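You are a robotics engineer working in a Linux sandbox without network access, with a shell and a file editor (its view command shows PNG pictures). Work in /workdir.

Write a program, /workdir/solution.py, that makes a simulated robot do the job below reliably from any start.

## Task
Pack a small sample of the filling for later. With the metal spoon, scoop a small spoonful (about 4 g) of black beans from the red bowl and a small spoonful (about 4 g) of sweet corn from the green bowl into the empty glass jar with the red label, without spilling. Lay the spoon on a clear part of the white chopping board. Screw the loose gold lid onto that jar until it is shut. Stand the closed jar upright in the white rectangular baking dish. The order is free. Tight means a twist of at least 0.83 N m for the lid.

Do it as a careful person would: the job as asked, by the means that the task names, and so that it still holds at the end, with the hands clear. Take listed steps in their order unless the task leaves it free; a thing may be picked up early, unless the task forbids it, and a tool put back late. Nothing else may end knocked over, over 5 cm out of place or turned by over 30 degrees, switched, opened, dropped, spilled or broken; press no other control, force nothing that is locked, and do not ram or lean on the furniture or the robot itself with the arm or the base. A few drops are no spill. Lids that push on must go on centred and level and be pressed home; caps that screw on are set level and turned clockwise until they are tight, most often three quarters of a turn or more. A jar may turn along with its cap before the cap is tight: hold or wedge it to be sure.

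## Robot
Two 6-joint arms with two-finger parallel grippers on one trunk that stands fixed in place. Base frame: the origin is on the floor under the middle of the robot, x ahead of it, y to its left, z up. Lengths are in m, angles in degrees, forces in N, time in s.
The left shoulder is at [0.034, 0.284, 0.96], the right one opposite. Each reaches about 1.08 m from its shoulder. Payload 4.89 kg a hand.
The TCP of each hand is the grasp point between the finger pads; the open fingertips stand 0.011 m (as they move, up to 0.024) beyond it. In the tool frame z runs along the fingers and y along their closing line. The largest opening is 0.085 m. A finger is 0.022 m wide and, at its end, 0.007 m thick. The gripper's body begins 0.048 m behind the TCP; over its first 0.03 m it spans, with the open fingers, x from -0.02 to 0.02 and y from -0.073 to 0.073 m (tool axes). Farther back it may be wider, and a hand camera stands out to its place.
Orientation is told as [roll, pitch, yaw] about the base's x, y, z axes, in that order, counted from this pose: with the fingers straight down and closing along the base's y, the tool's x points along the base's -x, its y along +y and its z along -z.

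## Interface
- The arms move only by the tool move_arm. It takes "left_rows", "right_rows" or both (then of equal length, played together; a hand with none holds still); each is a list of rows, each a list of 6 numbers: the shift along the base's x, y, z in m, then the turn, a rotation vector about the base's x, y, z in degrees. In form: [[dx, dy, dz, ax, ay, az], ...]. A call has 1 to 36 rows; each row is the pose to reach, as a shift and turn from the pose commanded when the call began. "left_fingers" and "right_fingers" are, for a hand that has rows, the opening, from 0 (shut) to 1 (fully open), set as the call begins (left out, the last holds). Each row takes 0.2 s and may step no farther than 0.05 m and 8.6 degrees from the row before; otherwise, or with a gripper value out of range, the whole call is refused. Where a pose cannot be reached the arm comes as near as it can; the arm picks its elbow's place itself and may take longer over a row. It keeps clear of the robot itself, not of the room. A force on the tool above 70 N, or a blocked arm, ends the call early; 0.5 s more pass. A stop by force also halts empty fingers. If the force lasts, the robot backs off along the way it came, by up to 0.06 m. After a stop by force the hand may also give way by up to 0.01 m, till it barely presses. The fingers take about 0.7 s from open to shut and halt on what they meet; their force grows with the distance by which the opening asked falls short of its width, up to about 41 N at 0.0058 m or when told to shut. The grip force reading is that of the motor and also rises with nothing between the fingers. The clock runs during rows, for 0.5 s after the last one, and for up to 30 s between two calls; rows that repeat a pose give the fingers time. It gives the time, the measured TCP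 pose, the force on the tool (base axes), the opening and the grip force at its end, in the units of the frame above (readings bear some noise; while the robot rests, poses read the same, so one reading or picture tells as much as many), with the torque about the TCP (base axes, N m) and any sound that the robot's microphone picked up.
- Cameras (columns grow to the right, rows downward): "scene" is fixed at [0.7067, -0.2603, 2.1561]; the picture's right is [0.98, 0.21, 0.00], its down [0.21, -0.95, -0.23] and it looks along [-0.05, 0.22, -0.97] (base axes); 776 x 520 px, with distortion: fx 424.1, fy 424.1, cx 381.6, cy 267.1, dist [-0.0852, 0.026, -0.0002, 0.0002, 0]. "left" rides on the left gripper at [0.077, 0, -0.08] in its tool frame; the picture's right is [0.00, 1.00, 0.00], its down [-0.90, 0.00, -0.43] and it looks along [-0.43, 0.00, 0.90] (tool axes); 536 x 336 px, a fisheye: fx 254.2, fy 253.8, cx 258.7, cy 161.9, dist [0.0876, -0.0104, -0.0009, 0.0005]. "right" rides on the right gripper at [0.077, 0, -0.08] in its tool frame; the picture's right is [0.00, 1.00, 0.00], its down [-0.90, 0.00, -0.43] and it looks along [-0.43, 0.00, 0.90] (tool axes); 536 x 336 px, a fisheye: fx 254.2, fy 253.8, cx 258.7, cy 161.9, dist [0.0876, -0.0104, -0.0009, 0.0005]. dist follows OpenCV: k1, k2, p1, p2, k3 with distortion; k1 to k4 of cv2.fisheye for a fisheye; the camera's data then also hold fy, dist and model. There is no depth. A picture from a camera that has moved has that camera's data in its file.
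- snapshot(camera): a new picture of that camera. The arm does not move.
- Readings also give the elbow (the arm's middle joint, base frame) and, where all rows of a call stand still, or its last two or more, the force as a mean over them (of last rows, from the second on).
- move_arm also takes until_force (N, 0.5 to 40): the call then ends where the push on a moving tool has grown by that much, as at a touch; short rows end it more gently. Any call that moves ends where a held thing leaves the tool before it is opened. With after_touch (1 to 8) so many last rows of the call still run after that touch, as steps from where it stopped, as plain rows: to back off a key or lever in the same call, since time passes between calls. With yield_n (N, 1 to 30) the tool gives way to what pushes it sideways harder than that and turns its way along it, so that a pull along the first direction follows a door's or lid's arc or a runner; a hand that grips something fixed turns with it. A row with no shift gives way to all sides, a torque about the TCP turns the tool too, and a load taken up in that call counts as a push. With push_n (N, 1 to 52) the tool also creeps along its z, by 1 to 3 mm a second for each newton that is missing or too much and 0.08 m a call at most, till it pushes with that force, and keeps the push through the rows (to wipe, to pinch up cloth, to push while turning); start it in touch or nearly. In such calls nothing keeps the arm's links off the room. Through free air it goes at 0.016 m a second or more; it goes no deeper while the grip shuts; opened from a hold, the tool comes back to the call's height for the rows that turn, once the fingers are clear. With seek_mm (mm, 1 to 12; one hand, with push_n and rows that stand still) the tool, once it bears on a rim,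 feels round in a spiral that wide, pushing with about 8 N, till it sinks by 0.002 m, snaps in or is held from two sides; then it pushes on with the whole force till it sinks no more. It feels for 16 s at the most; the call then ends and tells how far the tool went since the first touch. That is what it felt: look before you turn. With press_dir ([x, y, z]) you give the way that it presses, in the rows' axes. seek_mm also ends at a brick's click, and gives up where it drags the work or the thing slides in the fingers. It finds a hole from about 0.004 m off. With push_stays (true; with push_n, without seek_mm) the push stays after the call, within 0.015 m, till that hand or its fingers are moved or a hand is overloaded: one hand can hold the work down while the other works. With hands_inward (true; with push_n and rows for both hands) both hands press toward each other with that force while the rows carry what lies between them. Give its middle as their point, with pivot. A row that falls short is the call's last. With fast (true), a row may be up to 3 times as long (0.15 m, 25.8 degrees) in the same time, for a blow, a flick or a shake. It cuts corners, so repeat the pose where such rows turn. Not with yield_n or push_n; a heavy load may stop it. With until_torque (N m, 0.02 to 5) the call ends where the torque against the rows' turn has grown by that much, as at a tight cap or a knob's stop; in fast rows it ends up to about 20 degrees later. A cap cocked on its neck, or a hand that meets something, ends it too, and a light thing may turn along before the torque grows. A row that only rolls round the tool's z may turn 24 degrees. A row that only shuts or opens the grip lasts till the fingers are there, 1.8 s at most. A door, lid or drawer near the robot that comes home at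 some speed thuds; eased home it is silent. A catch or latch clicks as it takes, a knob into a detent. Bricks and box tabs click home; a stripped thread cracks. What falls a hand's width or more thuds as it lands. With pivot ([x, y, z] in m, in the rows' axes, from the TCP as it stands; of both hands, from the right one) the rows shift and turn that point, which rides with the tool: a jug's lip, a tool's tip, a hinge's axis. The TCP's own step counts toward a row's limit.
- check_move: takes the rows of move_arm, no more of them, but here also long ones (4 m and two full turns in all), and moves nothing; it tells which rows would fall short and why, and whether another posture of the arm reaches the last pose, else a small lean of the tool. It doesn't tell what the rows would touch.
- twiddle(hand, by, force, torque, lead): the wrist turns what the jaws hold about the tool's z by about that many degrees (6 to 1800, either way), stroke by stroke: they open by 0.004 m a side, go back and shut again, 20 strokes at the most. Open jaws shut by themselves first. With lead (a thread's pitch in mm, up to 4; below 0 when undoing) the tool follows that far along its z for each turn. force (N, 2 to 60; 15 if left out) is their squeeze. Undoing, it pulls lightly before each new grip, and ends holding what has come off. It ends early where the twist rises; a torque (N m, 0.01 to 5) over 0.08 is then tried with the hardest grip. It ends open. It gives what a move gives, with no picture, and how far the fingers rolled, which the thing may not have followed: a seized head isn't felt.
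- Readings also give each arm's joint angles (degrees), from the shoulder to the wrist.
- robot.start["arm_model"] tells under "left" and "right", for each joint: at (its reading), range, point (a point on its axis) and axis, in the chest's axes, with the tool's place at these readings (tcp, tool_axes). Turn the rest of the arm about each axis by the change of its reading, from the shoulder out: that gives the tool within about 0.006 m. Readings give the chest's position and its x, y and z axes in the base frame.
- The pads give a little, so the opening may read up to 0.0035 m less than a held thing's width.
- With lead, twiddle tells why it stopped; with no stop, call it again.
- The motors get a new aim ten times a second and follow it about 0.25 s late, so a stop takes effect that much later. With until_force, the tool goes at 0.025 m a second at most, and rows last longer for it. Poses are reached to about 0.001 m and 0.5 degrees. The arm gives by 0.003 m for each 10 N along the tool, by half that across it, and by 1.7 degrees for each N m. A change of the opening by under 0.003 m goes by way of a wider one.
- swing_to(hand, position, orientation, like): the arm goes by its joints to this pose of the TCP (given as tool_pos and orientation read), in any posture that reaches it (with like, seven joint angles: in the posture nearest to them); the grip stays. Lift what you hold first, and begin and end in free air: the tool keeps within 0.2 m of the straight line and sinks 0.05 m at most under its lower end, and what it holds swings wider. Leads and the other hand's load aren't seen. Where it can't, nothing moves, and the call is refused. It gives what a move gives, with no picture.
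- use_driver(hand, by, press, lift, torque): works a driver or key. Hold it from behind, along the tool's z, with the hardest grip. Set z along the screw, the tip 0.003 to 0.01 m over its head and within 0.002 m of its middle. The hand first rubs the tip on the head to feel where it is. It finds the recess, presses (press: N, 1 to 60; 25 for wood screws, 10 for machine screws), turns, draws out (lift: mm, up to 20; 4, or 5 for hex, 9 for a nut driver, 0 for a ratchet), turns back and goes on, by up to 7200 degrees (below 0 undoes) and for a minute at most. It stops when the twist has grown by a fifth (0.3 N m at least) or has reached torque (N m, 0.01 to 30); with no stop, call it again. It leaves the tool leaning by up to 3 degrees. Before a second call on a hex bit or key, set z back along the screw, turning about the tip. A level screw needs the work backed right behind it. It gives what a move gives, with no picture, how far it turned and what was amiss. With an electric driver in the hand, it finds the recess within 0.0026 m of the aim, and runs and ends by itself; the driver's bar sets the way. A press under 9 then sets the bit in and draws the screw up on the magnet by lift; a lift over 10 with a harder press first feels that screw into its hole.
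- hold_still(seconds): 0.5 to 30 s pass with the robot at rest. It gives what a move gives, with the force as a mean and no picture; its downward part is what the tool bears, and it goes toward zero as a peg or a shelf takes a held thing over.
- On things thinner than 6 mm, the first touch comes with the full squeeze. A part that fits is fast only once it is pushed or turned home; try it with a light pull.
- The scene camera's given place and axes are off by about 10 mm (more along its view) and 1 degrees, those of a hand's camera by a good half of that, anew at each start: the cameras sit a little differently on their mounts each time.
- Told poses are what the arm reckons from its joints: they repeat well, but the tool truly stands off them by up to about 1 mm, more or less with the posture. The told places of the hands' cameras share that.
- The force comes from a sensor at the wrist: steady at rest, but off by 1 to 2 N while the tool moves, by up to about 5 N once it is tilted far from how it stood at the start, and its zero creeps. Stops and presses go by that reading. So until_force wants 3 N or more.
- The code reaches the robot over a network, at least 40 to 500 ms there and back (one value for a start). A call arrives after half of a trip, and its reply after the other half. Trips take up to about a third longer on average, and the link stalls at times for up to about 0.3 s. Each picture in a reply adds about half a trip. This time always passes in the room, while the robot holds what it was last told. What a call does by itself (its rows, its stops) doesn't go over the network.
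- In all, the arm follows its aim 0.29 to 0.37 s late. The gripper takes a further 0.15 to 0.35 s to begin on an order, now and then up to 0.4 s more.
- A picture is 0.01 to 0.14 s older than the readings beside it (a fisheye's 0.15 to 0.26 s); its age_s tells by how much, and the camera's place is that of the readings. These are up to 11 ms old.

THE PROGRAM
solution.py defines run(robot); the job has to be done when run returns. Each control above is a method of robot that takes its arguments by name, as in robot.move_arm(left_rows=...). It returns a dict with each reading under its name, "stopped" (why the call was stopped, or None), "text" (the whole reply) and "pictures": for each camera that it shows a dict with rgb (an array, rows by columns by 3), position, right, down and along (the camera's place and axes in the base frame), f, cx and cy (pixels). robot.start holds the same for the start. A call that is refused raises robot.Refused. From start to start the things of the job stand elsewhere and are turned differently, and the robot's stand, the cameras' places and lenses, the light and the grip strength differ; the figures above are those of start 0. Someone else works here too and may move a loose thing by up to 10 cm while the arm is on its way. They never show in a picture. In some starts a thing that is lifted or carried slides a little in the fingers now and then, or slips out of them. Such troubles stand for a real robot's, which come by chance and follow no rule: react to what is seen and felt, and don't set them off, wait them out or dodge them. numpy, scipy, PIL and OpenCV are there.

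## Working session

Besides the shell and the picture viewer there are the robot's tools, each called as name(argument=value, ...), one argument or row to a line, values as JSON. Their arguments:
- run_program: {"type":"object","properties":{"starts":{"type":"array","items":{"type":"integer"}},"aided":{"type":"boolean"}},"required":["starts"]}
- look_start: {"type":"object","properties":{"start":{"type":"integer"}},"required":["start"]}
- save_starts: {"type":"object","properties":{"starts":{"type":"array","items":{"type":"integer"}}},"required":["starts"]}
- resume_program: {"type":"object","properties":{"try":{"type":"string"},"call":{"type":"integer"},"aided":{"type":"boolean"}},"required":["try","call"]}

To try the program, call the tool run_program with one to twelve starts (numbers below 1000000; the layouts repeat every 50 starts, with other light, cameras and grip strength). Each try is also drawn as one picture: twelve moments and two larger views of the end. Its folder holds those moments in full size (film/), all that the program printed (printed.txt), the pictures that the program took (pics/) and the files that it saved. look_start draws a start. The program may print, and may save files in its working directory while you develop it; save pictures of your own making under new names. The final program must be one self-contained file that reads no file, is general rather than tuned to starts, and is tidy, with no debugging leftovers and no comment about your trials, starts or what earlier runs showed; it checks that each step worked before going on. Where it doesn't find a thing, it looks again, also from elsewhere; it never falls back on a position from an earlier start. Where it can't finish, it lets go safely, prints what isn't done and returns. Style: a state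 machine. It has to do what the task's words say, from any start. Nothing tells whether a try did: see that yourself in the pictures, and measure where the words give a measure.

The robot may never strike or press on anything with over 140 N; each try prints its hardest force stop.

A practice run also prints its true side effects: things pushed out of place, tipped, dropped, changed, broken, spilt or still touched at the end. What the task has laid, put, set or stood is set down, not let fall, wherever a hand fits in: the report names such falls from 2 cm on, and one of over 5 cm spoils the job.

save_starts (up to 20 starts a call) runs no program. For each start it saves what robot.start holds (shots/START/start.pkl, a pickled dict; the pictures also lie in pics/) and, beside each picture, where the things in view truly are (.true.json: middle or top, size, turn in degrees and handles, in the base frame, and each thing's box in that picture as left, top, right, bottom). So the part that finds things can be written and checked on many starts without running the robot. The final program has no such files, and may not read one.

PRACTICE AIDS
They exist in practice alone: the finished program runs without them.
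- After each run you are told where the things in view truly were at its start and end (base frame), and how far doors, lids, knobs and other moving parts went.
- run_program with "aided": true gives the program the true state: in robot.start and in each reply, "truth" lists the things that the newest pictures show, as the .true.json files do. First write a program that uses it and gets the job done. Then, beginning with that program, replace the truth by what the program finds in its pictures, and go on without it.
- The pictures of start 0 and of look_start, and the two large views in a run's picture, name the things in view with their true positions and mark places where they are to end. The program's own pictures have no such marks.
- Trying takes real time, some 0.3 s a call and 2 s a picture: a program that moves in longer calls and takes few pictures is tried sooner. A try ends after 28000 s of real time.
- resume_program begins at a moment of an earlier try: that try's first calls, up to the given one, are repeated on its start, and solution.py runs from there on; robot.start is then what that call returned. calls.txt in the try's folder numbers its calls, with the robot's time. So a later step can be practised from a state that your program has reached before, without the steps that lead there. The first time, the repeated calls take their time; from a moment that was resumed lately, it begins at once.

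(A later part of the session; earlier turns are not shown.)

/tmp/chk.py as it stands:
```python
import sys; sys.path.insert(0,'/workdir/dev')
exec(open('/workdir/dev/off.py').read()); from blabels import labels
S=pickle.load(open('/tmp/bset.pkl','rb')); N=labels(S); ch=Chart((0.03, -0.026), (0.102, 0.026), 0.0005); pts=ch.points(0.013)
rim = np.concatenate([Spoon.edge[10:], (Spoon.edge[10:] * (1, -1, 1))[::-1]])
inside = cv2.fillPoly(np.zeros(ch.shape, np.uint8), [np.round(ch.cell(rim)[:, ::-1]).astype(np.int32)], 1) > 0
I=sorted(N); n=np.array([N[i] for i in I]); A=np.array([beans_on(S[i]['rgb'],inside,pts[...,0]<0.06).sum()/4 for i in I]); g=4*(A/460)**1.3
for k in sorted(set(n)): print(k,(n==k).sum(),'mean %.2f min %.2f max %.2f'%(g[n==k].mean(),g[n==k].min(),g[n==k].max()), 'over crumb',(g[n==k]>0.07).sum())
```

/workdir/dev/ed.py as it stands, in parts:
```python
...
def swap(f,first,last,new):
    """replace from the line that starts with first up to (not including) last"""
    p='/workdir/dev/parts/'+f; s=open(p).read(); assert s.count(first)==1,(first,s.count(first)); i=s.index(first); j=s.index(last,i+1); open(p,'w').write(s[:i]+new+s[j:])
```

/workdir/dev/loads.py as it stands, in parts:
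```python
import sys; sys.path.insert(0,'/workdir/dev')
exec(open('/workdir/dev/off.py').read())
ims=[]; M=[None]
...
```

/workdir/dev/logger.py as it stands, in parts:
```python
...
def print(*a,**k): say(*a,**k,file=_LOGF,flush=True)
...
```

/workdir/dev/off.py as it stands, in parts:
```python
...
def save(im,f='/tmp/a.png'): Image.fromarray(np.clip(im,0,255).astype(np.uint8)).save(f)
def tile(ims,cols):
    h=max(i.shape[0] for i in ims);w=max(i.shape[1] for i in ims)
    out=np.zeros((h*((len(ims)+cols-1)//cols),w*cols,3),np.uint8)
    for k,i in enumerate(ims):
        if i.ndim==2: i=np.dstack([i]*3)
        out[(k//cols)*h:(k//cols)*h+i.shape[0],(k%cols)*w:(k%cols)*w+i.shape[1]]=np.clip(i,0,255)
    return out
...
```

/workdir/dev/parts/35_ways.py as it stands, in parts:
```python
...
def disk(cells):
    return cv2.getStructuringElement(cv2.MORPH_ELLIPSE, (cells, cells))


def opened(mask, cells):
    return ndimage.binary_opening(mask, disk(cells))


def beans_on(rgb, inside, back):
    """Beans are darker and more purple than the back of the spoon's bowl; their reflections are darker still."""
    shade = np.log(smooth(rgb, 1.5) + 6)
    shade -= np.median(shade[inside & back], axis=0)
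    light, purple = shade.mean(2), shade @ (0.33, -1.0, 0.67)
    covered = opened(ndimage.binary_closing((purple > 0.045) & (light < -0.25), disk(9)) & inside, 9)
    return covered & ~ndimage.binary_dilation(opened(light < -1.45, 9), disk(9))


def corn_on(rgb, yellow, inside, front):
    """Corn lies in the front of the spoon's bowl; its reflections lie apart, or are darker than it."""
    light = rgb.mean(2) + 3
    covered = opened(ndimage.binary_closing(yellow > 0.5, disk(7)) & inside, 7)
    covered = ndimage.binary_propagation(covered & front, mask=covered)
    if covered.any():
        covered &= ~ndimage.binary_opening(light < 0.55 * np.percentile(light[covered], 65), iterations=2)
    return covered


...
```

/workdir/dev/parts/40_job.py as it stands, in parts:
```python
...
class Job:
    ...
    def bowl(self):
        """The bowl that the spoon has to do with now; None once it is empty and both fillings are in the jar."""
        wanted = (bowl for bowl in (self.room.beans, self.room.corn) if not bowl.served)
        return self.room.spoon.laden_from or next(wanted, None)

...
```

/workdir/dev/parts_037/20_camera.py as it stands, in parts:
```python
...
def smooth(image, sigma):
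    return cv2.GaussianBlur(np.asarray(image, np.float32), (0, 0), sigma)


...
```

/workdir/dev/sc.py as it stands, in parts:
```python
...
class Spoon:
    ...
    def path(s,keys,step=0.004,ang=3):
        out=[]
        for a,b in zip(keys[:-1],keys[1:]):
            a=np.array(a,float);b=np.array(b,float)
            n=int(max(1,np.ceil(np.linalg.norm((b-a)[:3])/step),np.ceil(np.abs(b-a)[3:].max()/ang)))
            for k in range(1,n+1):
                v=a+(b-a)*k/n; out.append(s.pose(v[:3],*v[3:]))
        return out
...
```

```bash
cd /workdir; cat > /tmp/e2.py <<'EOF'
exec(open('/workdir/dev/ed.py').read())
W='35_ways.py'
swap(W,'def beans_on(','def corn_on','''def beans_on(rgb, inside, back):
    """Beans are darker and more purple than the back of the spoon's bowl.

    What is darker still is their reflection, or a shadow if the heap is so large that it hides its reflection.
    """
    shade = np.log(smooth(rgb, 1.5) + 6)
    shade -= np.median(shade[inside & back], axis=0)
    light, purple = shade.mean(2), shade @ (0.33, -1.0, 0.67)
    covered = opened(ndimage.binary_closing((purple > 0.045) & (light < -0.25), disk(9)) & inside, 9)
    lit = covered & ~ndimage.binary_dilation(opened(light < -1.45, 9), disk(9))
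    return covered if lit.sum() > 0.23 * inside.sum() else lit


''')
EOF
python3 /tmp/e2.py; python3 dev/build.py; cat >> /tmp/chk.py <<'EOF'
print(inside.sum()/4, 0.23*inside.sum()/4)
EOF
python3 /tmp/chk.py; cat dev/parts/20_camera.py; cat dev/build.py
```

```text
0 122 mean 0.00 min 0.00 max 0.35 over crumb 3
1 21 mean 0.30 min 0.12 max 0.70 over crumb 21
2 19 mean 0.73 min 0.38 max 1.55 over crumb 19
3 16 mean 1.33 min 0.90 max 1.99 over crumb 16
4 6 mean 1.91 min 1.18 max 3.47 over crumb 6
5 9 mean 2.82 min 2.25 max 3.94 over crumb 9
6 10 mean 3.28 min 2.20 max 4.14 over crumb 10
7 8 mean 3.68 min 2.68 max 4.95 over crumb 8
8 12 mean 4.37 min 2.49 max 5.95 over crumb 12
9 12 mean 4.29 min 3.20 max 5.71 over crumb 12
10 4 mean 4.44 min 3.65 max 5.27 over crumb 4
11 4 mean 5.46 min 4.80 max 6.38 over crumb 4
12 4 mean 5.55 min 5.21 max 5.96 over crumb 4
13 2 mean 5.79 min 5.13 max 6.44 over crumb 2
15 2 mean 7.32 min 6.88 max 7.76 over crumb 2
1735.5 399.165
# ---------------------------------------------------------------- cameras

def smooth(image, sigma):
    return cv2.GaussianBlur(np.asarray(image, np.float32), (0, 0), sigma)


def ramp(values, zero, one):
    return np.clip((values - zero) / (one - zero), 0, 1)


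def edge_field(rgb):
    """Per pixel, a vector at twice the angle of the colour edge there; its length nears 1 on strong edges."""
    logs = np.log(smooth(rgb, 0.7) + 25)
    channels = np.dstack([logs.mean(2), 2.5 * (logs[..., 0] - logs[..., 1]), 2 * (logs[..., 1] - logs[..., 2])])
    down, across = np.gradient(channels, axis=(0, 1))
    tensor = smooth(np.dstack([(down * down).sum(2), (across * across).sum(2), (down * across).sum(2)]), 0.7)
    energy = tensor[..., 0] + tensor[..., 1]
    energy += 4 * np.median(energy) + 1e-4
    return np.dstack([tensor[..., 0] - tensor[..., 1], -2 * tensor[..., 2]]) / energy[..., None]


def tints_of(rgb):
    """Per pixel, how far it is of each colour that matters here, from 0 to 1."""
    red, green, blue = np.moveaxis(np.log(rgb.astype(np.float32) + 6), 2, 0)
    warmth, yellowness = red - green, green - blue
    light = np.log((rgb.mean(2, dtype=np.float32) + 6) / np.float32(np.median(rgb) + 6))
    return {"red": ramp(warmth - 0.5 * yellowness, 0.3, 0.5),
            "green": ramp(yellowness - warmth, 0.1, 0.25) * ramp(warmth, 0.28, 0.18),
            "yellow": ramp(yellowness - warmth, 0.15, 0.45),
            "black": ramp(light, -0.5, -0.9),
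            "grey": ramp(warmth + yellowness, 0.6, 0.35),
            "white": ramp(light, 0.1, 0.35) * ramp(warmth + yellowness, 0.55, 0.35)}


class Chart:
    """A raster over a level rectangle: rows run along the base's x, columns along its y."""

    def __init__(self, low, high, step):
        self.low, self.high, self.step = np.array(low[:2], float), np.array(high[:2], float), step
        self.shape = tuple(np.round((self.high - self.low) / step).astype(int) + 1)

    @classmethod
    def around(cls, centre, reach, step):
        return cls(np.array(centre[:2]) - reach, np.array(centre[:2]) + reach, step)

    def place(self, cell):
        return self.low + self.step * np.asarray(cell, float)

    def cell(self, xy):
        return (np.asarray(xy, float)[..., :2] - self.low) / self.step

    def points(self, z):
        xy = self.place(np.moveaxis(np.indices(self.shape), 0, -1))
        return np.dstack([xy, np.full(self.shape, z)])


class View:
    """A fisheye picture of a hand camera, with the place that it was taken from."""

    def __init__(self, picture, hand, mount_error, robot_balls):
        self.hand, self.rgb = hand, np.ascontiguousarray(picture["rgb"], np.uint8)
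        self.focal = np.array([picture["f"], picture.get("fy", picture["f"])])
        self.centre = np.array([picture["cx"], picture["cy"]])
        self.lens = np.asarray(picture["dist"], float)[:4]
        self.told_origin = np.array(picture["position"], float)
        self.told_axes = np.array([picture["right"], picture["down"], picture["along"]], float)
        self.mount_with(mount_error)
        self.free_depth = self._free_depth(robot_balls)
        self.edges, self.tints = edge_field(self.rgb), tints_of(self.rgb)

    def mount_with(self, error):
        """Correct the told place by a shift and a rotation vector in the camera's axes."""
        self.origin = self.told_origin + error[:3] @ self.told_axes
        self.axes = Rotation.from_rotvec(error[3:]).as_matrix() @ self.told_axes

    def _free_depth(self, balls):
        """For each pixel, how far it sees before the robot or the lens's dark corners are in the way."""
        rows, columns = self.rgb.shape[:2]
        local = self.local_rays(np.moveaxis(np.mgrid[1.5:rows:4, 1.5:columns:4][::-1], 0, -1))
        offsets = balls[:, :3] - self.origin
        distances = np.linalg.norm(offsets, axis=1)
        ahead = local @ self.axes @ offsets.T
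        covered = (ahead > 0) & (distances ** 2 - ahead ** 2 < (balls[:, 3] + 0.003) ** 2)
        depth = np.where(covered & (distances > 0.05), distances + balls[:, 3], 9.0).min(-1)
        depth[local[..., 2] < 0.48] = 0
        return cv2.resize(depth.astype(np.float32), (columns, rows), interpolation=cv2.INTER_NEAREST)

    def _stretch(self, angle):
        return 1 + np.polyval(np.r_[self.lens[::-1], 0.0], angle * angle)

    def pixels(self, points):
        local = (np.asarray(points, float) - self.origin) @ self.axes.T
        off_axis = np.hypot(local[..., 0], local[..., 1]) + 1e-12
        angle = np.minimum(np.arctan2(off_axis, local[..., 2]), 1.5)
        scale = angle * self._stretch(angle) / off_axis
        return local[..., :2] * scale[..., None] * self.focal + self.centre

    def local_rays(self, pixels):
        flat = (np.asarray(pixels, float) - self.centre) / self.focal
        radius = np.linalg.norm(flat, axis=-1, keepdims=True) + 1e-12
        angle = radius
        for _ in range(10):
            angle = radius / self._stretch(angle)
        return np.concatenate([flat / radius * np.sin(angle), np.cos(angle)], -1)

    def on_level(self, local_rays, z):
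        """Where these rays meet the level z."""
        rays = local_rays @ self.axes
        return self.origin + rays * ((z - self.origin[2]) / rays[..., 2])[..., None]

    def sample(self, points, image=None):
        """The picture's values at these points (a 2-d array of them), and which are in sight."""
        where = self.pixels(points).astype(np.float32)
        image = self.rgb if image is None else image
        values = cv2.remap(image, where, None, cv2.INTER_LINEAR, borderMode=cv2.BORDER_REPLICATE)
        free = cv2.remap(self.free_depth, where, None, cv2.INTER_NEAREST)
        return values.astype(np.float32), np.linalg.norm(points - self.origin, axis=-1) < free

    def sees(self, points):
        """The share of these points that are in sight."""
        return float(self.sample(np.reshape(points, (1, -1, 3)))[1].mean())


def fine_pattern(view, points):
    """The counter's grain as this view shows it at the charted points, and where it is sharp."""
    rgb, seen = view.sample(points)
    grey = np.log(rgb.sum(2) + 30)
    offset = points - view.origin
    seen &= np.linalg.norm(offset, axis=2) < -1.6 * offset[..., 2]
    grain = smooth(grey, 0.8) - smooth(grey, 4)
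    return np.tanh(grain / 0.08) * seen, seen


def peak_offset(score, peak):
    """Sub-cell place of a peak that does not lie on the border."""
    i, j = peak
    lines = (score[i - 1:i + 2, j], score[i, j - 1:j + 2])
    return np.array([0.5 * (a - c) / min(a - 2 * b + c, -1e-9) for a, b, c in lines])


def match_patterns(chart, first, second, reach, half=14):
    """Pairs of places where two charted patterns show the same bit of counter."""
    (image_a, seen_a), (image_b, seen_b) = first, second
    usable = cv2.erode((seen_a & seen_b).astype(np.uint8), np.ones((2 * half + 5,) * 2))
    edge = half + reach
    pairs = []
    for i, j in itertools.product(*(range(edge, size - edge, 20) for size in chart.shape)):
        patch = image_a[i - half:i + half + 1, j - half:j + half + 1]
        if not usable[i, j] or patch.std() < 0.1:
            continue
        area = image_b[i - edge:i + edge + 1, j - edge:j + edge + 1]
        score = cv2.matchTemplate(area, patch, cv2.TM_CCOEFF_NORMED)
        peak = np.unravel_index(score.argmax(), score.shape)
        if score[peak] > 0.55 and 0 < min(peak) and max(peak) < 2 * reach:
            shift = np.array(peak) + peak_offset(score, peak) - reach
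            pairs.append([chart.place([i, j]), chart.place(shift + [i, j])])
    return np.array(pairs)


def calibrate(views, counter_guess):
    """Fit the mount errors of the cameras and the counter's height, so that the views agree.

    Returns the errors by hand, the height, and the places at which they see bare counter.
    """
    hands = sorted({view.hand for view in views})
    chart = Chart((0.34, -0.72), (1.2, 0.84), 0.0015)
    spread = np.r_[np.tile([0.005] * 3 + [0.012] * 3, len(hands)), 0.03]
    fit = np.zeros(len(spread))

    def adopt(values):
        for view in views:
            start = 6 * hands.index(view.hand)
            view.mount_with((values * spread)[start:start + 6])
        return counter_guess + values[-1] * spread[-1]

    def misfits(values):
        z = adopt(values)
        return [(a.on_level(rays_a, z) - b.on_level(rays_b, z))[:, :2] for a, b, rays_a, rays_b in links]

    def residuals(values):
        return np.r_[np.concatenate(misfits(values)).ravel() / 0.0005, 0.5 * values]

    for reach, scales in ((22, (8.0, 2.0)), (4, (1.0,))):
        z = adopt(fit)
        points = chart.points(z)
        patterns = [fine_pattern(view, points) for view in views]
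        links = []
        for (a, pattern_a), (b, pattern_b) in itertools.combinations(zip(views, patterns), 2):
            pairs = match_patterns(chart, pattern_a, pattern_b, reach)
            if len(pairs) >= 5:
                places = np.dstack([pairs, np.full(pairs.shape[:2], z)])
                links.append((a, b, a.local_rays(a.pixels(places[:, 0])), b.local_rays(b.pixels(places[:, 1]))))
        if not links:
            raise Trouble("the cameras find no pattern on the counter")
        for scale in scales:
            fit = least_squares(residuals, fit, loss="cauchy", f_scale=scale, max_nfev=25).x
    bare = np.concatenate([a.on_level(rays, z)[np.linalg.norm(misfit, axis=1) < 0.001]
                           for (a, _, rays, _), misfit in zip(links, misfits(fit))])
    errors = {hand: (fit * spread)[6 * k:6 * k + 6] for k, hand in enumerate(hands)}
    return errors, adopt(fit), bare
"""build.py [final] [extra=file] [resume=dir:state[:n]] [stop=state]"""
import sys,glob,pickle
opt=dict(a.split('=',1) if '=' in a else (a,1) for a in sys.argv[1:])
src=''.join(open(f).read().rstrip()+'\n\n\n' for f in sorted(glob.glob('/workdir/dev/parts/*.py'))).rstrip()+'\n'
if 'final' not in opt:
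    if 'extra' in opt: src+='\n\n'+open(opt['extra']).read()
    src+=open('/workdir/dev/logger.py').read()
    if 'stop' in opt: src+='STOP_AT=%r\n'%opt['stop']
    if 'resume' in opt:
        d,state,*n=opt['resume'].split(':'); log=pickle.load(open(glob.glob('/workdir/'+d+'/**/log.pkl',recursive=True)[0],'rb'))
        s=[e for e in log['events'] if e['state']==state][int(n[0]) if n else 0]; s['arm_model']=log.get('arm_model')
        src+='RESUME=%r\n'%pickle.dumps(s); print('resume',d,'call',s['calls'])
open('/workdir/solution.py','w').write(src); compile(src,'solution.py','exec')
```

```bash
cd /workdir; sed -i 's/lit.sum() > 0.23 \* inside.sum()/lit.sum() > 0.22 * inside.sum()/' dev/parts/35_ways.py; python3 dev/build.py; python3 dev/dry.py 0 8 10 | cut -c1-200; python3 dev/build.py final; awk 'length>120' solution.py; python3 - <<'EOF'
import ast,re,collections
s=open('/workdir/solution.py').read(); t=ast.parse(s)
words=collections.Counter(re.findall(r'[A-Za-z_]\w*',s))
names=set()
for n in ast.walk(t):
    if isinstance(n,(ast.FunctionDef,ast.ClassDef)): names.add(n.name)
    if isinstance(n,ast.Name) and isinstance(n.ctx,ast.Store): names.add(n.id)
    if isinstance(n,ast.Attribute) and isinstance(n.ctx,ast.Store): names.add(n.attr)
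    if isinstance(n,ast.alias): names.add(n.asname or n.name)
print([n for n in names if words[n]<2], len(s.splitlines()))
EOF
cp solution.py dev/final_039.py
```

```text
0 survey 116 | pick_spoo 25 | pass_spoo 51 | scoop 67 | pour 65 | scoop 46 | pour 90 | lay_spoon 86 | hold_jar 36 | pick_lid 26 | set_lid 79 | tighten 45 | grip_jar 68 | carry_jar 135 injar 2
8 survey 113 | pick_spoo 25 | pass_spoo 46 | scoop 129 | pour 91 | scoop 104 | pour 103 | lay_spoon 110 | hold_jar 34 | pick_lid 27 | set_lid 79 | tighten 46 | grip_jar 69 | carry_jar 150 injar 2
10 survey 113 | pick_spoo 57 | pass_spoo 81 | scoop 69 | pour 68 | scoop 47 | pour 77 | lay_spoon 89 | hold_jar 0 | move_jar 103 | hold_jar 34 | pick_lid 28 | set_lid 79 | tighten 49 | grip_jar 64 | c
[] 2011
```

run_program(
  starts=[20,21,22,23,24,25,26,27,28,29],
)

```text
start 20: the program ran to its end; ended at 757 s after 291 calls; force stops 0; side effects: none; picture: runs/039_start20/film.png
truly, at the start (base frame, m): spoon middle [0.585, 0.424, 0.919], turned 61.0 degrees; bean bowl middle [0.551, 0.228, 0.947], turned -159.0 degrees; sauce jar middle [0.618, 0.081, 0.989], turned -33.0 degrees; corn bowl middle [0.671, -0.187, 0.946], turned -35.0 degrees; chopping board top [0.91, -0.22, 0.919], turned -88.0 degrees; dish top [0.965, 0.244, 0.916], turned 22.0 degrees; lid middle [0.55, -0.25, 0.917], turned -90.0 degrees
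truly, at the end (base frame, m): spoon middle [0.852, -0.161, 0.928], turned 62.0 degrees; bean bowl middle [0.551, 0.228, 0.947], turned -159.0 degrees; sauce jar middle [0.956, 0.263, 0.995], turned -95.0 degrees; corn bowl middle [0.671, -0.187, 0.946], turned -35.0 degrees; chopping board top [0.91, -0.22, 0.919], turned -88.0 degrees; dish top [0.965, 0.244, 0.916], turned 22.0 degrees; frying pan middle [0.6, -0.701, 0.998], turned -87.0 degrees
truly, parts that move: top drawer unit drawer slides from 0 (shut) to 475 (open) mm: 0 at the start, 0 to 0 on the way, 0 at the end; gas range front left knob turns from 0 (shut) to 160 (open) degrees: 0 at the start, 0 to 0 on the way, 0 at the end; dial turns from 0 (shut) to 355 (open) degrees: 0 at the start, 0 to 0 on the way, 0 at the end
scoop: the right arm was stopped: stopped in row 26 (right hand): the arm was blocked (forearm on something outside); the commanded pose is now the measured one

start 21: the program ran to its end; ended at 513 s after 195 calls; force stops 0; side effects: none; picture: runs/039_start21/film.png
truly, at the start (base frame, m): spoon middle [0.702, 0.413, 0.919], turned 81.0 degrees; bean bowl middle [0.584, 0.205, 0.947], turned 172.0 degrees; sauce jar middle [0.622, 0.028, 0.989], turned 42.0 degrees; corn bowl middle [0.738, -0.171, 0.946], turned -3.0 degrees; chopping board top [0.96, -0.27, 0.919], turned -88.0 degrees; dish top [0.958, 0.235, 0.916], turned 25.0 degrees
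truly, at the end (base frame, m): spoon middle [0.882, -0.232, 0.928], turned 76.0 degrees; bean bowl middle [0.584, 0.205, 0.947], turned 172.0 degrees; sauce jar middle [0.948, 0.255, 0.995], turned -7.0 degrees; corn bowl middle [0.738, -0.171, 0.946], turned -3.0 degrees; chopping board top [0.96, -0.27, 0.919], turned -88.0 degrees; dish top [0.958, 0.235, 0.916], turned 25.0 degrees
truly, parts that move: top drawer unit drawer slides from 0 (shut) to 475 (open) mm: 0 at the start, 0 to 0 on the way, 0 at the end; dial turns from 0 (shut) to 355 (open) degrees: 0 at the start, 0 to 0 on the way, 0 at the end

start 22: the program ran to its end; ended at 451 s after 182 calls; force stops 0; side effects: none; picture: runs/039_start22/film.png
truly, at the start (base frame, m): spoon middle [0.509, 0.412, 0.919], turned -139.0 degrees; bean bowl middle [0.618, 0.145, 0.947], turned 168.0 degrees; sauce jar middle [0.53, -0.078, 0.989], turned -180.0 degrees; corn bowl middle [0.67, -0.222, 0.946], turned -23.0 degrees; chopping board top [0.91, -0.27, 0.919], turned -88.0 degrees; dish top [0.906, 0.234, 0.916], turned -91.0 degrees; lid middle [0.55, -0.3, 0.917], turned -90.0 degrees
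truly, at the end (base frame, m): spoon middle [0.835, -0.23, 0.928], turned 77.0 degrees; bean bowl middle [0.618, 0.145, 0.947], turned 168.0 degrees; sauce jar middle [0.887, 0.234, 0.995], turned -176.0 degrees; corn bowl middle [0.67, -0.222, 0.946], turned -23.0 degrees; chopping board top [0.91, -0.27, 0.919], turned -88.0 degrees; lid middle [0.887, 0.234, 1.07], turned 93.0 degrees; baking dish middle [0.906, 0.234, 0.94], turned -91.0 degrees; jalapeno piece middle [0.937, -0.19, 0.923], turned -90.0 degrees; chopping board middle [0.91, -0.25, 0.914], turned -88.0 degrees
truly, parts that move: kitchen scale tare button slides from 0 (shut) to 2 (open) mm: -0 at the start, -0 to -0 on the way, -0 at the end; top drawer unit drawer slides from 0 (shut) to 475 (open) mm: 0 at the start, 0 to 0 on the way, 0 at the end; second drawer unit drawer slides from 0 (shut) to 475 (open) mm: 0 at the start, 0 to 0 on the way, 0 at the end; dial turns from 0 (shut) to 355 (open) degrees: 0 at the start, 0 to 0 on the way, 0 at the end

start 23: the program ran to its end; ended at 174 s after 89 calls; force stops 0; side effects: none; picture: runs/039_start23/film.png
truly, at the start (base frame, m): spoon middle [0.513, 0.494, 0.919], turned 124.0 degrees; bean bowl middle [0.708, 0.11, 0.947], turned 136.0 degrees; sauce jar middle [0.573, -0.13, 0.989], turned 142.0 degrees; corn bowl middle [0.493, 0.029, 0.946], turned 3.0 degrees; chopping board top [0.91, -0.22, 0.919], turned -88.0 degrees; dish top [0.942, 0.295, 0.916], turned 84.0 degrees; lid middle [0.55, -0.25, 0.917], turned -90.0 degrees
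truly, at the end (base frame, m): spoon middle [0.639, 0.326, 0.919], turned 112.0 degrees; bean bowl middle [0.708, 0.11, 0.947], turned 136.0 degrees; sauce jar middle [0.573, -0.13, 0.989], turned 142.0 degrees; corn bowl middle [0.493, 0.029, 0.946], turned 3.0 degrees; chopping board top [0.91, -0.22, 0.919], turned -88.0 degrees; dish top [0.942, 0.295, 0.916], turned 84.0 degrees; baking dish middle [0.942, 0.295, 0.94], turned 84.0 degrees; corn tortilla middle [0.82, 0.652, 0.917], its own corners [[0.747, 0.681, 0.917], [0.792, 0.581, 0.917], [0.891, 0.623, 0.917], [0.848, 0.721, 0.917]], 100% lying open; corn tortilla middle [0.834, 0.657, 0.92], its own corners [[0.765, 0.626, 0.921], [0.866, 0.585, 0.92], [0.909, 0.677, 0.92], [0.801, 0.731, 0.921]], 100% lying open; plate middle [0.825, 0.66, 0.92], turned -90.0 degrees; corn tortilla middle [0.819, 0.667, 0.916], its own corners [[0.774, 0.728, 0.916], [0.764, 0.612, 0.916], [0.872, 0.614, 0.916], [0.874, 0.722, 0.916]], 100% lying open; corn tortilla middle [0.828, 0.665, 0.919], its own corners [[0.754, 0.663, 0.919], [0.818, 0.587, 0.919], [0.904, 0.666, 0.919], [0.827, 0.744, 0.918]], 100% lying open
truly, parts that move: top drawer unit drawer slides from 0 (shut) to 475 (open) mm: 0 at the start, 0 to 0 on the way, 0 at the end; kitchen scale tare button slides from 0 (shut) to 2 (open) mm: -0 at the start, -0 to -0 on the way, -0 at the end; gas range front left knob turns from 0 (shut) to 160 (open) degrees: 0 at the start, 0 to 0 on the way, 0 at the end
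pick_spoon: the left arm fell short of its goal
pass_spoon: the spoon is not to be seen in the hand
pass_spoon: the spoon is not to be seen in the hand
pass_spoon: the spoon is not to be seen in the hand
pass_spoon: the spoon is not to be seen in the hand
pass_spoon: the spoon is not to be seen in the hand
pass_spoon: the spoon is not to be seen in the hand
pass_spoon: the spoon is not to be seen in the hand
pass_spoon: the spoon is not to be seen in the hand
pass_spoon: the spoon is not to be seen in the hand
pass_spoon: the spoon is not to be seen in the hand
pass_spoon: the spoon is not to be seen in the hand
pass_spoon: the spoon is not to be seen in the hand
pass_spoon: the spoon is not to be seen in the hand
pass_spoon: the spoon is not to be seen in the hand
Not done: a spoonful from the bean bowl, a spoonful from the corn bowl, spoon on the board, lid tight, jar in the dish

start 24: the program ran to its end; ended at 670 s after 297 calls; force stops 0; side effects: none; picture: runs/039_start24/film.png
truly, at the start (base frame, m): spoon middle [0.538, 0.549, 0.919], turned 167.0 degrees; bean bowl middle [0.449, 0.167, 0.947], turned -86.0 degrees; sauce jar middle [0.44, 0.002, 0.989], turned 153.0 degrees; corn bowl middle [0.624, -0.096, 0.946], turned 74.0 degrees; chopping board top [0.86, -0.22, 0.919], turned -88.0 degrees; dish top [0.791, 0.212, 0.916], turned 14.0 degrees; lid middle [0.5, -0.25, 0.917], turned -90.0 degrees
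truly, at the end (base frame, m): spoon middle [0.782, -0.177, 0.928], turned 78.0 degrees; bean bowl middle [0.449, 0.167, 0.947], turned -86.0 degrees; sauce jar middle [0.75, 0.376, 0.989], turned -160.0 degrees; corn bowl middle [0.624, -0.096, 0.946], turned 74.0 degrees; chopping board top [0.86, -0.22, 0.919], turned -88.0 degrees; dish top [0.791, 0.212, 0.916], turned 14.0 degrees; lid middle [0.75, 0.376, 1.064], turned 135.0 degrees; baking dish middle [0.791, 0.212, 0.94], turned 14.0 degrees; jalapeno piece middle [0.85, -0.178, 0.928], turned -99.0 degrees; jalapeno piece middle [0.872, -0.156, 0.922], turned -92.0 degrees; jalapeno piece middle [0.858, -0.171, 0.922], turned -89.0 degrees; jalapeno piece middle [0.887, -0.14, 0.923], turned -90.0 degrees; jalapeno piece middle [0.878, -0.153, 0.921], turned -82.0 degrees; jalapeno piece middle [0.858, -0.181, 0.927], turned -87.0 degrees; jalapeno piece middle [0.849, -0.191, 0.926], turned -68.0 degrees; jalapeno piece middle [0.868, -0.173, 0.923], turned -90.0 degrees
truly, parts that move: kitchen scale tare button slides from 0 (shut) to 2 (open) mm: -0 at the start, -0 to -0 on the way, -0 at the end; top drawer unit drawer slides from 0 (shut) to 475 (open) mm: 0 at the start, 0 to 0 on the way, 0 at the end; second drawer unit drawer slides from 0 (shut) to 475 (open) mm: 0 at the start, 0 to 0 on the way, 0 at the end; gas range front left knob turns from 0 (shut) to 160 (open) degrees: 0 at the start, 0 to 0 on the way, 0 at the end; dial turns from 0 (shut) to 355 (open) degrees: 0 at the start, 0 to 0 on the way, 0 at the end
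carry_jar: the dish is not to be seen at its place
carry_jar: the dish is not to be seen at its place
carry_jar: the dish is not to be seen at its place
carry_jar: the dish is not to be seen at its place
carry_jar: the dish is not to be seen at its place
carry_jar: the dish is not to be seen at its place
carry_jar: the dish is not to be seen at its place
carry_jar: the dish is not to be seen at its place
carry_jar: the dish is not to be seen at its place
carry_jar: the dish is not to be seen at its place
carry_jar: the dish is not to be seen at its place
carry_jar: the dish is not to be seen at its place
carry_jar: the dish is not to be seen at its place
carry_jar: the dish is not to be seen at its place
Not done: jar in the dish

start 25: the program ran to its end; ended at 564 s after 224 calls; force stops 0; side effects: none; picture: runs/039_start25/film.png
truly, at the start (base frame, m): spoon middle [0.616, 0.469, 0.919], turned 146.0 degrees; bean bowl middle [0.557, 0.149, 0.947], turned 96.0 degrees; sauce jar middle [0.695, -0.079, 0.989], turned 160.0 degrees; corn bowl middle [0.606, -0.245, 0.946], turned 94.0 degrees; chopping board top [0.96, -0.32, 0.919], turned -88.0 degrees; dish top [0.993, 0.2, 0.916], turned -21.0 degrees; lid middle [0.6, -0.35, 0.917], turned -90.0 degrees
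truly, at the end (base frame, m): spoon middle [0.881, -0.293, 0.928], turned 77.0 degrees; bean bowl middle [0.557, 0.149, 0.947], turned 96.0 degrees; sauce jar middle [0.949, 0.195, 0.995], turned -155.0 degrees; corn bowl middle [0.606, -0.245, 0.946], turned 94.0 degrees; chopping board top [0.96, -0.32, 0.919], turned -88.0 degrees; dish top [0.993, 0.2, 0.916], turned -21.0 degrees; lid middle [0.949, 0.195, 1.071], turned -159.0 degrees; jalapeno piece middle [0.987, -0.24, 0.923], turned -90.0 degrees; baking dish middle [0.993, 0.2, 0.94], turned -21.0 degrees; chopping board middle [0.96, -0.3, 0.914], turned -88.0 degrees; lid middle [1.285, -0.065, 1.004], turned -102.0 degrees; jalapeno piece middle [0.941, -0.377, 0.923], turned -90.0 degrees; cumin jar middle [1.285, -0.065, 0.96], turned -102.0 degrees; lid middle [1.3, -0.15, 1.004], turned -85.0 degrees; chilli jar middle [1.3, -0.15, 0.96], turned -85.0 degrees; whole jalapeno middle [1.124, -0.359, 0.922], turned -92.0 degrees
truly, parts that move: top drawer unit drawer slides from 0 (shut) to 475 (open) mm: 0 at the start, 0 to 0 on the way, 0 at the end; kitchen scale tare button slides from 0 (shut) to 2 (open) mm: -0 at the start, -0 to -0 on the way, -0 at the end; dial turns from 0 (shut) to 355 (open) degrees: 0 at the start, 0 to 0 on the way, 0 at the end
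carry_jar: the jar has slid down in the left hand

start 26: the program ran to its end; ended at 578 s after 208 calls; force stops 0; side effects: none; picture: runs/039_start26/film.png
truly, at the start (base frame, m): spoon middle [0.631, 0.476, 0.919], turned -56.0 degrees; bean bowl middle [0.618, 0.235, 0.947], turned -158.0 degrees; sauce jar middle [0.685, -0.109, 0.989], turned 70.0 degrees; corn bowl middle [0.526, -0.153, 0.946], turned 109.0 degrees; chopping board top [0.91, -0.27, 0.919], turned -88.0 degrees; dish top [0.99, 0.314, 0.916], turned 1.0 degrees; lid middle [0.55, -0.3, 0.917], turned -90.0 degrees
truly, at the end (base frame, m): spoon middle [0.832, -0.245, 0.928], turned 78.0 degrees; bean bowl middle [0.618, 0.235, 0.947], turned -158.0 degrees; sauce jar middle [0.948, 0.331, 0.995], turned 30.0 degrees; corn bowl middle [0.526, -0.153, 0.946], turned 109.0 degrees; chopping board top [0.91, -0.27, 0.919], turned -88.0 degrees; dish top [0.99, 0.314, 0.916], turned 1.0 degrees
truly, parts that move: kitchen scale tare button slides from 0 (shut) to 2 (open) mm: -0 at the start, -0 to -0 on the way, -0 at the end; top drawer unit drawer slides from 0 (shut) to 475 (open) mm: 0 at the start, 0 to 0 on the way, 0 at the end; dial turns from 0 (shut) to 355 (open) degrees: 0 at the start, 0 to 0 on the way, 0 at the end

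start 27: the program ran to its end; ended at 198 s after 61 calls; force stops 0; side effects: none; picture: runs/039_start27/film.png
truly, at the start (base frame, m): spoon middle [0.566, 0.419, 0.919], turned 152.0 degrees; bean bowl middle [0.617, 0.026, 0.947], turned -37.0 degrees; sauce jar middle [0.491, -0.195, 0.989], turned 17.0 degrees; corn bowl middle [0.668, -0.19, 0.946], turned -118.0 degrees; chopping board top [0.91, -0.27, 0.919], turned -88.0 degrees; dish top [0.924, 0.214, 0.916], turned -173.0 degrees; lid middle [0.55, -0.3, 0.917], turned -90.0 degrees
truly, at the end (base frame, m): spoon middle [0.594, 0.175, 0.919], turned 10.0 degrees; bean bowl middle [0.617, 0.026, 0.947], turned -37.0 degrees; sauce jar middle [0.491, -0.195, 0.989], turned 17.0 degrees; corn bowl middle [0.668, -0.19, 0.946], turned -118.0 degrees; chopping board top [0.91, -0.27, 0.919], turned -88.0 degrees; dish top [0.924, 0.214, 0.916], turned -173.0 degrees
truly, parts that move: right food cupboard door turns from 0 (shut) to 94 (open) degrees: 0 at the start, 0 to 0 on the way, 0 at the end
move_jar: the right hand finds no place to wait at
move_jar: the right hand finds no place to wait at
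move_jar: the right hand finds no place to wait at
move_jar: the right hand finds no place to wait at
move_jar: the right hand finds no place to wait at
move_jar: the right hand finds no place to wait at
move_jar: the right hand finds no place to wait at
move_jar: the right hand finds no place to wait at
move_jar: the right hand finds no place to wait at
move_jar: the right hand finds no place to wait at
move_jar: the right hand finds no place to wait at
move_jar: the right hand finds no place to wait at
move_jar: the right hand finds no place to wait at
move_jar: the right hand finds no place to wait at
Not done: a spoonful from the bean bowl, a spoonful from the corn bowl, spoon on the board, lid tight, jar in the dish

start 28: the program ran to its end; ended at 480 s after 165 calls; force stops 0; side effects: dessert spoon on the floor; dessert spoon was dropped, not set down; picture: runs/039_start28/film.png
truly, at the start (base frame, m): spoon middle [0.479, 0.315, 0.919], turned -104.0 degrees; bean bowl middle [0.475, 0.108, 0.947], turned 137.0 degrees; sauce jar middle [0.433, -0.129, 0.989], turned 85.0 degrees; corn bowl middle [0.616, -0.231, 0.946], turned -79.0 degrees; chopping board top [0.86, -0.32, 0.919], turned -88.0 degrees; dish top [0.796, 0.178, 0.916], turned 65.0 degrees; lid middle [0.5, -0.35, 0.917], turned -90.0 degrees; baking dish middle [0.796, 0.178, 0.94], turned 65.0 degrees
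truly, at the end (base frame, m): spoon middle [0.171, -0.205, 0.009], turned 32.0 degrees; bean bowl middle [0.475, 0.108, 0.947], turned 137.0 degrees; sauce jar middle [0.433, -0.129, 0.989], turned 85.0 degrees; corn bowl middle [0.616, -0.231, 0.946], turned -79.0 degrees; chopping board top [0.86, -0.32, 0.919], turned -88.0 degrees; dish top [0.796, 0.178, 0.916], turned 65.0 degrees; lid middle [0.5, -0.35, 0.917], turned -90.0 degrees; jalapeno piece middle [0.806, -0.368, 0.922], turned -93.0 degrees; jalapeno piece middle [0.806, -0.36, 0.922], turned -85.0 degrees; jalapeno piece middle [0.811, -0.376, 0.921], turned -91.0 degrees; jalapeno piece middle [0.812, -0.38, 0.923], turned -91.0 degrees; jalapeno piece middle [0.815, -0.388, 0.922], turned -91.0 degrees; jalapeno piece middle [0.816, -0.346, 0.928], turned -124.0 degrees; jalapeno piece middle [0.822, -0.368, 0.921], turned -93.0 degrees; jalapeno piece middle [0.822, -0.361, 0.928], turned -113.0 degrees; jalapeno piece middle [0.817, -0.344, 0.922], turned -90.0 degrees
truly, parts that move: top drawer unit drawer slides from 0 (shut) to 475 (open) mm: 0 at the start, 0 to 0 on the way, 0 at the end; gas range front left knob turns from 0 (shut) to 160 (open) degrees: 0 at the start, 0 to 0 on the way, 0 at the end
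lay_spoon: no clear place for the spoon is within reach
lay_spoon: no clear place for the spoon is within reach
lay_spoon: no clear place for the spoon is within reach
lay_spoon: no clear place for the spoon is within reach
lay_spoon: no clear place for the spoon is within reach
lay_spoon: no clear place for the spoon is within reach
lay_spoon: no clear place for the spoon is within reach
lay_spoon: no clear place for the spoon is within reach
lay_spoon: no clear place for the spoon is within reach
lay_spoon: no clear place for the spoon is within reach
lay_spoon: no clear place for the spoon is within reach
lay_spoon: no clear place for the spoon is within reach
lay_spoon: no clear place for the spoon is within reach
lay_spoon: no clear place for the spoon is within reach
Not done: spoon on the board, lid tight, jar in the dish

start 29: the program ran to its end; ended at 418 s after 168 calls; force stops 0; side effects: none; picture: runs/039_start29/film.png
truly, at the start (base frame, m): spoon middle [0.485, 0.439, 0.919], turned -104.0 degrees; bean bowl middle [0.622, 0.157, 0.947], turned -180.0 degrees; sauce jar middle [0.663, -0.081, 0.989], turned 3.0 degrees; corn bowl middle [0.508, -0.052, 0.946], turned -81.0 degrees; chopping board top [0.91, -0.32, 0.919], turned -88.0 degrees; dish top [0.925, 0.133, 0.916], turned -104.0 degrees
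truly, at the end (base frame, m): spoon middle [0.833, -0.28, 0.928], turned 77.0 degrees; bean bowl middle [0.629, 0.149, 0.947], turned -177.0 degrees; sauce jar middle [0.902, 0.142, 0.995], turned 97.0 degrees; corn bowl middle [0.508, -0.052, 0.946], turned -81.0 degrees; chopping board top [0.91, -0.32, 0.919], turned -88.0 degrees; lid middle [0.902, 0.142, 1.07], turned -174.0 degrees; baking dish middle [0.925, 0.133, 0.94], turned -104.0 degrees; jalapeno piece middle [0.937, -0.24, 0.923], turned -90.0 degrees; jalapeno piece middle [0.937, -0.258, 0.924], turned -90.0 degrees; jalapeno piece middle [0.924, -0.276, 0.929], turned -86.0 degrees; jalapeno piece middle [0.908, -0.281, 0.927], turned -87.0 degrees; jalapeno piece middle [0.918, -0.273, 0.923], turned -90.0 degrees; jalapeno piece middle [0.927, -0.27, 0.922], turned -90.0 degrees; jalapeno piece middle [0.899, -0.291, 0.926], turned -68.0 degrees; jalapeno piece middle [0.916, -0.286, 0.925], turned -112.0 degrees; jalapeno piece middle [0.913, -0.296, 0.929], turned 175.0 degrees
truly, parts that move: top drawer unit drawer slides from 0 (shut) to 475 (open) mm: 0 at the start, 0 to 0 on the way, 0 at the end; dial turns from 0 (shut) to 355 (open) degrees: 0 at the start, 0 to 0 on the way, 0 at the end
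scoop: the spoon has left the right hand
```

View /workdir/runs/039_start23/film.png

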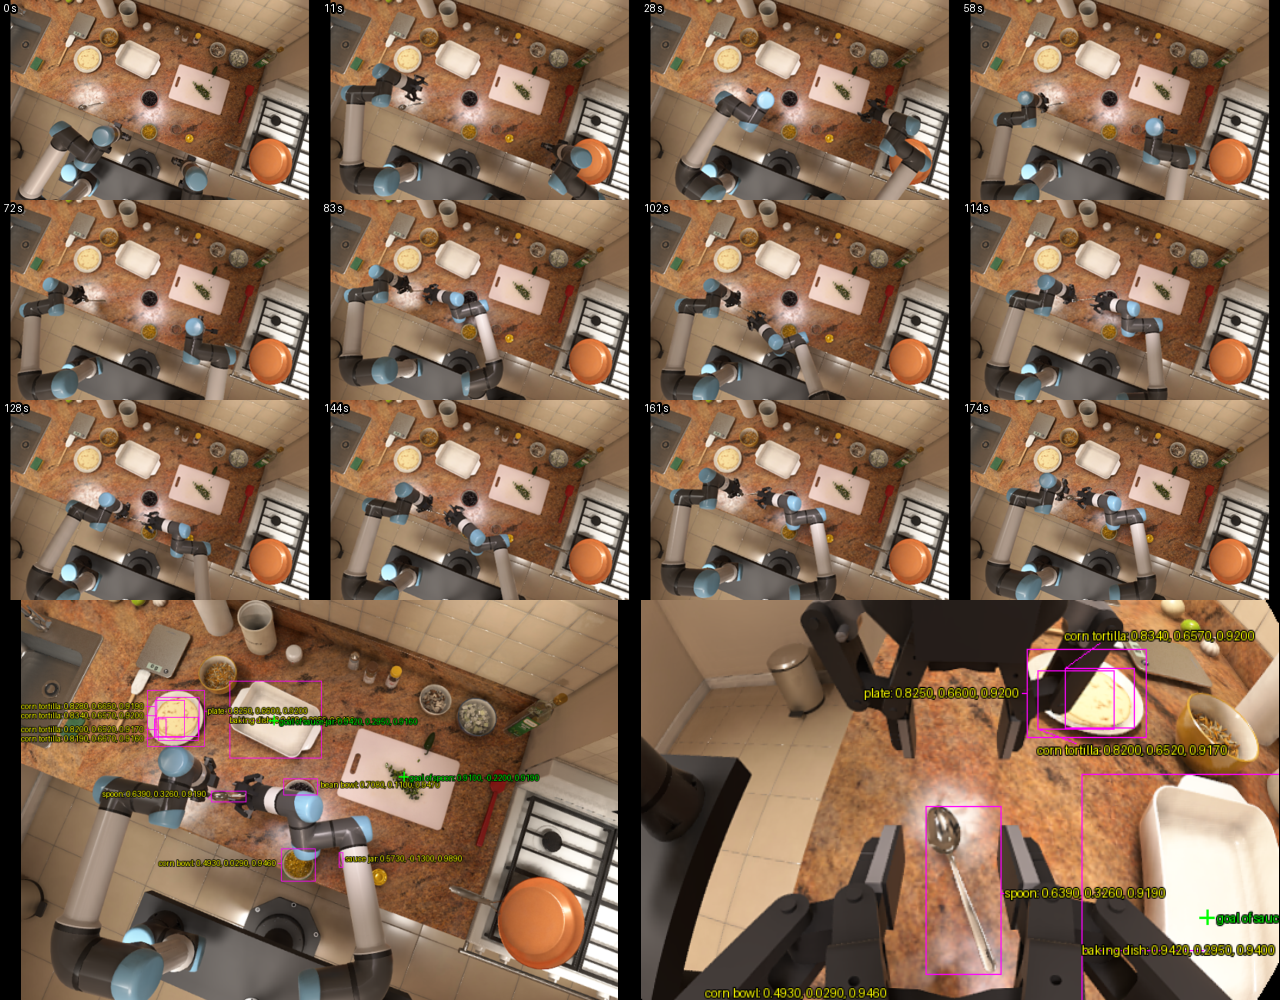

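```bash
cd /workdir; ls runs/039_start23 runs/039_start23/pics | head -90 | tr '\n' ' '; sed -n 15,50p runs/039_start23/calls.txt | cut -c1-260; cat dev/off.py | head -80
```

```text
runs/039_start23: calls.txt film film.png pics printed.txt solution.py  runs/039_start23/pics: 000_left.json 000_left.png 000_right.json 000_right.png 000_scene.json 000_scene.png 001_left.json 001_left.png 002_right.json 002_right.png 004_left.json 004_left.png 007_right.json 007_right.png 009_left.json 009_left.png 012_right.json 012_right.png 015_left.json 015_left.png 017_right.json 017_right.png 020_left.json 020_left.png 023_right.json 023_right.png 026_left.json 026_left.png 037_left.json 037_left.png 038_right.json 038_right.png 041_left.json 041_left.png 043_right.json 043_right.png 046_left.json 046_left.png 048_right.json 048_right.png 054_left.json 054_left.png 055_right.json 055_right.png 059_left.json 059_left.png 060_right.json 060_right.png 063_left.json 063_left.png 064_right.json 064_right.png 070_left.json 070_left.png 071_right.json 071_right.png 075_left.json 075_left.png 076_right.json 076_right.png 080_left.json 080_left.png 081_right.json 081_right.png 084_left.json 084_left.png 085_right.json 085_right.png 089_left.json 089_left.png 090_right.json 090_right.png 093_left.json 093_left.png 095_right.json 095_right.png 098_left.json 098_left.png 099_right.json 099_right.png 103_left.json 15 28.3 s move_arm
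16 29.0 s snapshot
17 35.9 s move_arm
18 36.6 s snapshot
19 58.5 s move_arm
20 59.2 s snapshot
21 61.3 s move_arm
22 63.4 s move_arm
23 65.0 s move_arm
24 66.8 s move_arm
25 69.1 s move_arm
26 71.6 s move_arm
27 77.7 s move_arm
28 78.4 s snapshot
29 78.5 s snapshot
30 80.8 s move_arm
31 82.3 s move_arm
32 83.1 s snapshot
33 83.2 s snapshot
34 85.9 s move_arm
35 87.9 s move_arm
36 88.6 s snapshot
37 88.8 s snapshot
38 94.8 s move_arm
39 96.8 s move_arm
40 101.6 s move_arm
41 102.3 s snapshot
42 102.5 s snapshot
43 105.2 s move_arm
44 107.8 s move_arm
45 108.5 s snapshot
46 108.7 s snapshot
47 111.1 s move_arm
48 112.7 s move_arm
49 113.4 s snapshot
50 113.6 s snapshot
"""offline helpers"""
import glob, json, os, sys, time, pickle
from PIL import Image
for _f in sorted(glob.glob('/workdir/dev/parts/*.py')): exec(compile(open(_f).read(),_f,'exec'))
np.set_printoptions(suppress=True,precision=4,linewidth=200)
def loadpic(f):
    d=json.load(open(f[:-4]+'.json')); d['rgb']=np.array(Image.open(f).convert('RGB')); return d
def loadrun(d):
    """views of a run, with the log's entries"""
    log=pickle.load(open(glob.glob(d+'/**/log.pkl',recursive=True)[0],'rb')); out=[]
    fs=[f for f in sorted(glob.glob(d+'/pics/*.png')) if 'scene' not in f]
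    for e in log['views']:
        for f in fs:
            if e['hand'] in os.path.basename(f) and np.allclose(json.load(open(f[:-4]+'.json'))['position'],e['origin'],atol=1e-6) and np.array(Image.open(f).convert('RGB')).sum()==e['sum']:
                v=View(loadpic(f),e['hand'],e['err'],e['balls']); v.file=f; v.log=e; v.tag=e['tag']; out.append(v); fs.remove(f); break
        else: print('no picture for',e['tag'])
    return out,log
def plane(v,o,ex,ey,w,h,res):
    a,b=np.meshgrid((np.arange(w)-w/2)*res,(np.arange(h)-h/2)*res)
    return v.sample(np.array(o)+a[...,None]*np.array(ex)+b[...,None]*np.array(ey))[0].astype(np.uint8)
from cam0 import grid
def save(im,f='/tmp/a.png'): Image.fromarray(np.clip(im,0,255).astype(np.uint8)).save(f)
def tile(ims,cols):
    h=max(i.shape[0] for i in ims);w=max(i.shape[1] for i in ims)
    out=np.zeros((h*((len(ims)+cols-1)//cols),w*cols,3),np.uint8)
    for k,i in enumerate(ims):
        if i.ndim==2: i=np.dstack([i]*3)
        out[(k//cols)*h:(k//cols)*h+i.shape[0],(k%cols)*w:(k%cols)*w+i.shape[1]]=np.clip(i,0,255)
    return out
NAMES={'bean bowl':'beans','corn bowl':'corn','sauce jar':'jar','lid':'lid','spoon':'spoon','chopping board':'board','dish':'dish'}
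def true_things(s):
    T={}
    for f in glob.glob(f'/workdir/shots/{s%50}/pics/*.true.json'):
        for t in json.load(open(f))['things']: T[NAMES[t['name']]]=frame(at_height(t.get('centre') or t['top'],0.91),attitude(t['yaw']))
    if 'lid' not in T: T['lid']=frame(spot(T['board'])+[-0.36,-0.03,0],attitude(-90))
    return T
class FakeRobot:
    """kinematic stand-in"""
    class Refused(Exception): pass
    def __init__(s,k):
        s.start=pickle.load(open(f'/workdir/shots/{k}/start.pkl','rb')); s.r=dict(s.start); s.rows=0; s.calls=0
    def move_arm(s,**a):
        for n in('left','right'):
            if n+'_rows' in a:
                rows=np.array(a[n+'_rows']); s.rows+=len(rows); s.calls+=1; assert len(rows)<=36,len(rows)
                P=np.array([np.eye(4)]+[frame(r[:3],Rotation.from_rotvec(r[3:],True).as_matrix()) for r in rows]); l,t=strides(P)
                assert l.max()<=0.05 and t.max()<=8.6,(l,t)
                s.r[n+'_tool_pos']=np.array(s.r[n+'_tool_pos'])+rows[-1,:3]
                s.r[n+'_orientation']=(Rotation.from_rotvec(rows[-1,3:],True)*Rotation.from_euler('xyz',s.r[n+'_orientation'],True)).as_euler('xyz',True)
                if n+'_fingers' in a: s.r[n+'_finger_gap']=a[n+'_fingers']*0.085
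        return dict(s.r)
def fake(k):
    room=Room(0.91); link=Link(FakeRobot(k)); L,R=Arm(link,'left',room),Arm(link,'right',room); L.partner,R.partner=R,L
    for n,p in true_things(k).items(): getattr(room,n).rest=p
    return room,L,R
def dataset():
    D={}
    for k,(vl,e,z) in pickle.load(open('/tmp/data.pkl','rb')).items():
        vs=[]
        for f,l in vl:
            v=View(loadpic('/workdir/'+f),l['hand'],e[l['hand']],l['balls']); v.file=f; v.log=l; v.tag=l['tag']; vs.append(v)
        D[k]=vs
    return D
def overlay(v,thing,pose,col=(0,255,255),im=None,scale=1,outline=None):
    im=cv2.resize(v.rgb,None,fx=scale,fy=scale,interpolation=cv2.INTER_CUBIC) if im is None else im
    o=np.concatenate([w for k,w,_ in thing.signs if k=='edge']) if outline is None else outline
    for p in v.pixels(placed(pose,o.mean(1))): cv2.circle(im,tuple(int(round(x)) for x in ((p+0.5)*scale-0.5)*8),6,col,-1,cv2.LINE_AA,3)
    return im
```

```bash
cd /workdir; cat > dev/pics.py <<'EOF'
import sys; sys.path.insert(0,'/workdir/dev')
exec(open('/workdir/dev/off.py').read())
d=sys.argv[1]; ims=[]
for n in sys.argv[2:]:
    f=[f for f in glob.glob(d+'/pics/%03d_*.png'%int(n))][0]; im=np.array(Image.open(f).convert('RGB')); cv2.putText(im,os.path.basename(f),(4,16),0,0.55,(0,255,0),2); ims.append(im)
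save(tile(ims,3 if len(ims)>4 else 2))
EOF
python3 dev/pics.py runs/039_start23 26 37 38 41 43 46; ls runs/039_start24/pics/*.png | tail -24 | xargs -n1 basename | tr '\n' ' '
```

```text
271_right.png 274_right.png 276_right.png 279_right.png 281_right.png 283_right.png 286_right.png 288_right.png 290_right.png 294_right.png 296_right.png 298_right.png 301_right.png 303_right.png 305_right.png 308_right.png 310_right.png 313_right.png 316_right.png 318_right.png 320_right.png 323_right.png 325_right.png 327_right.png 
```

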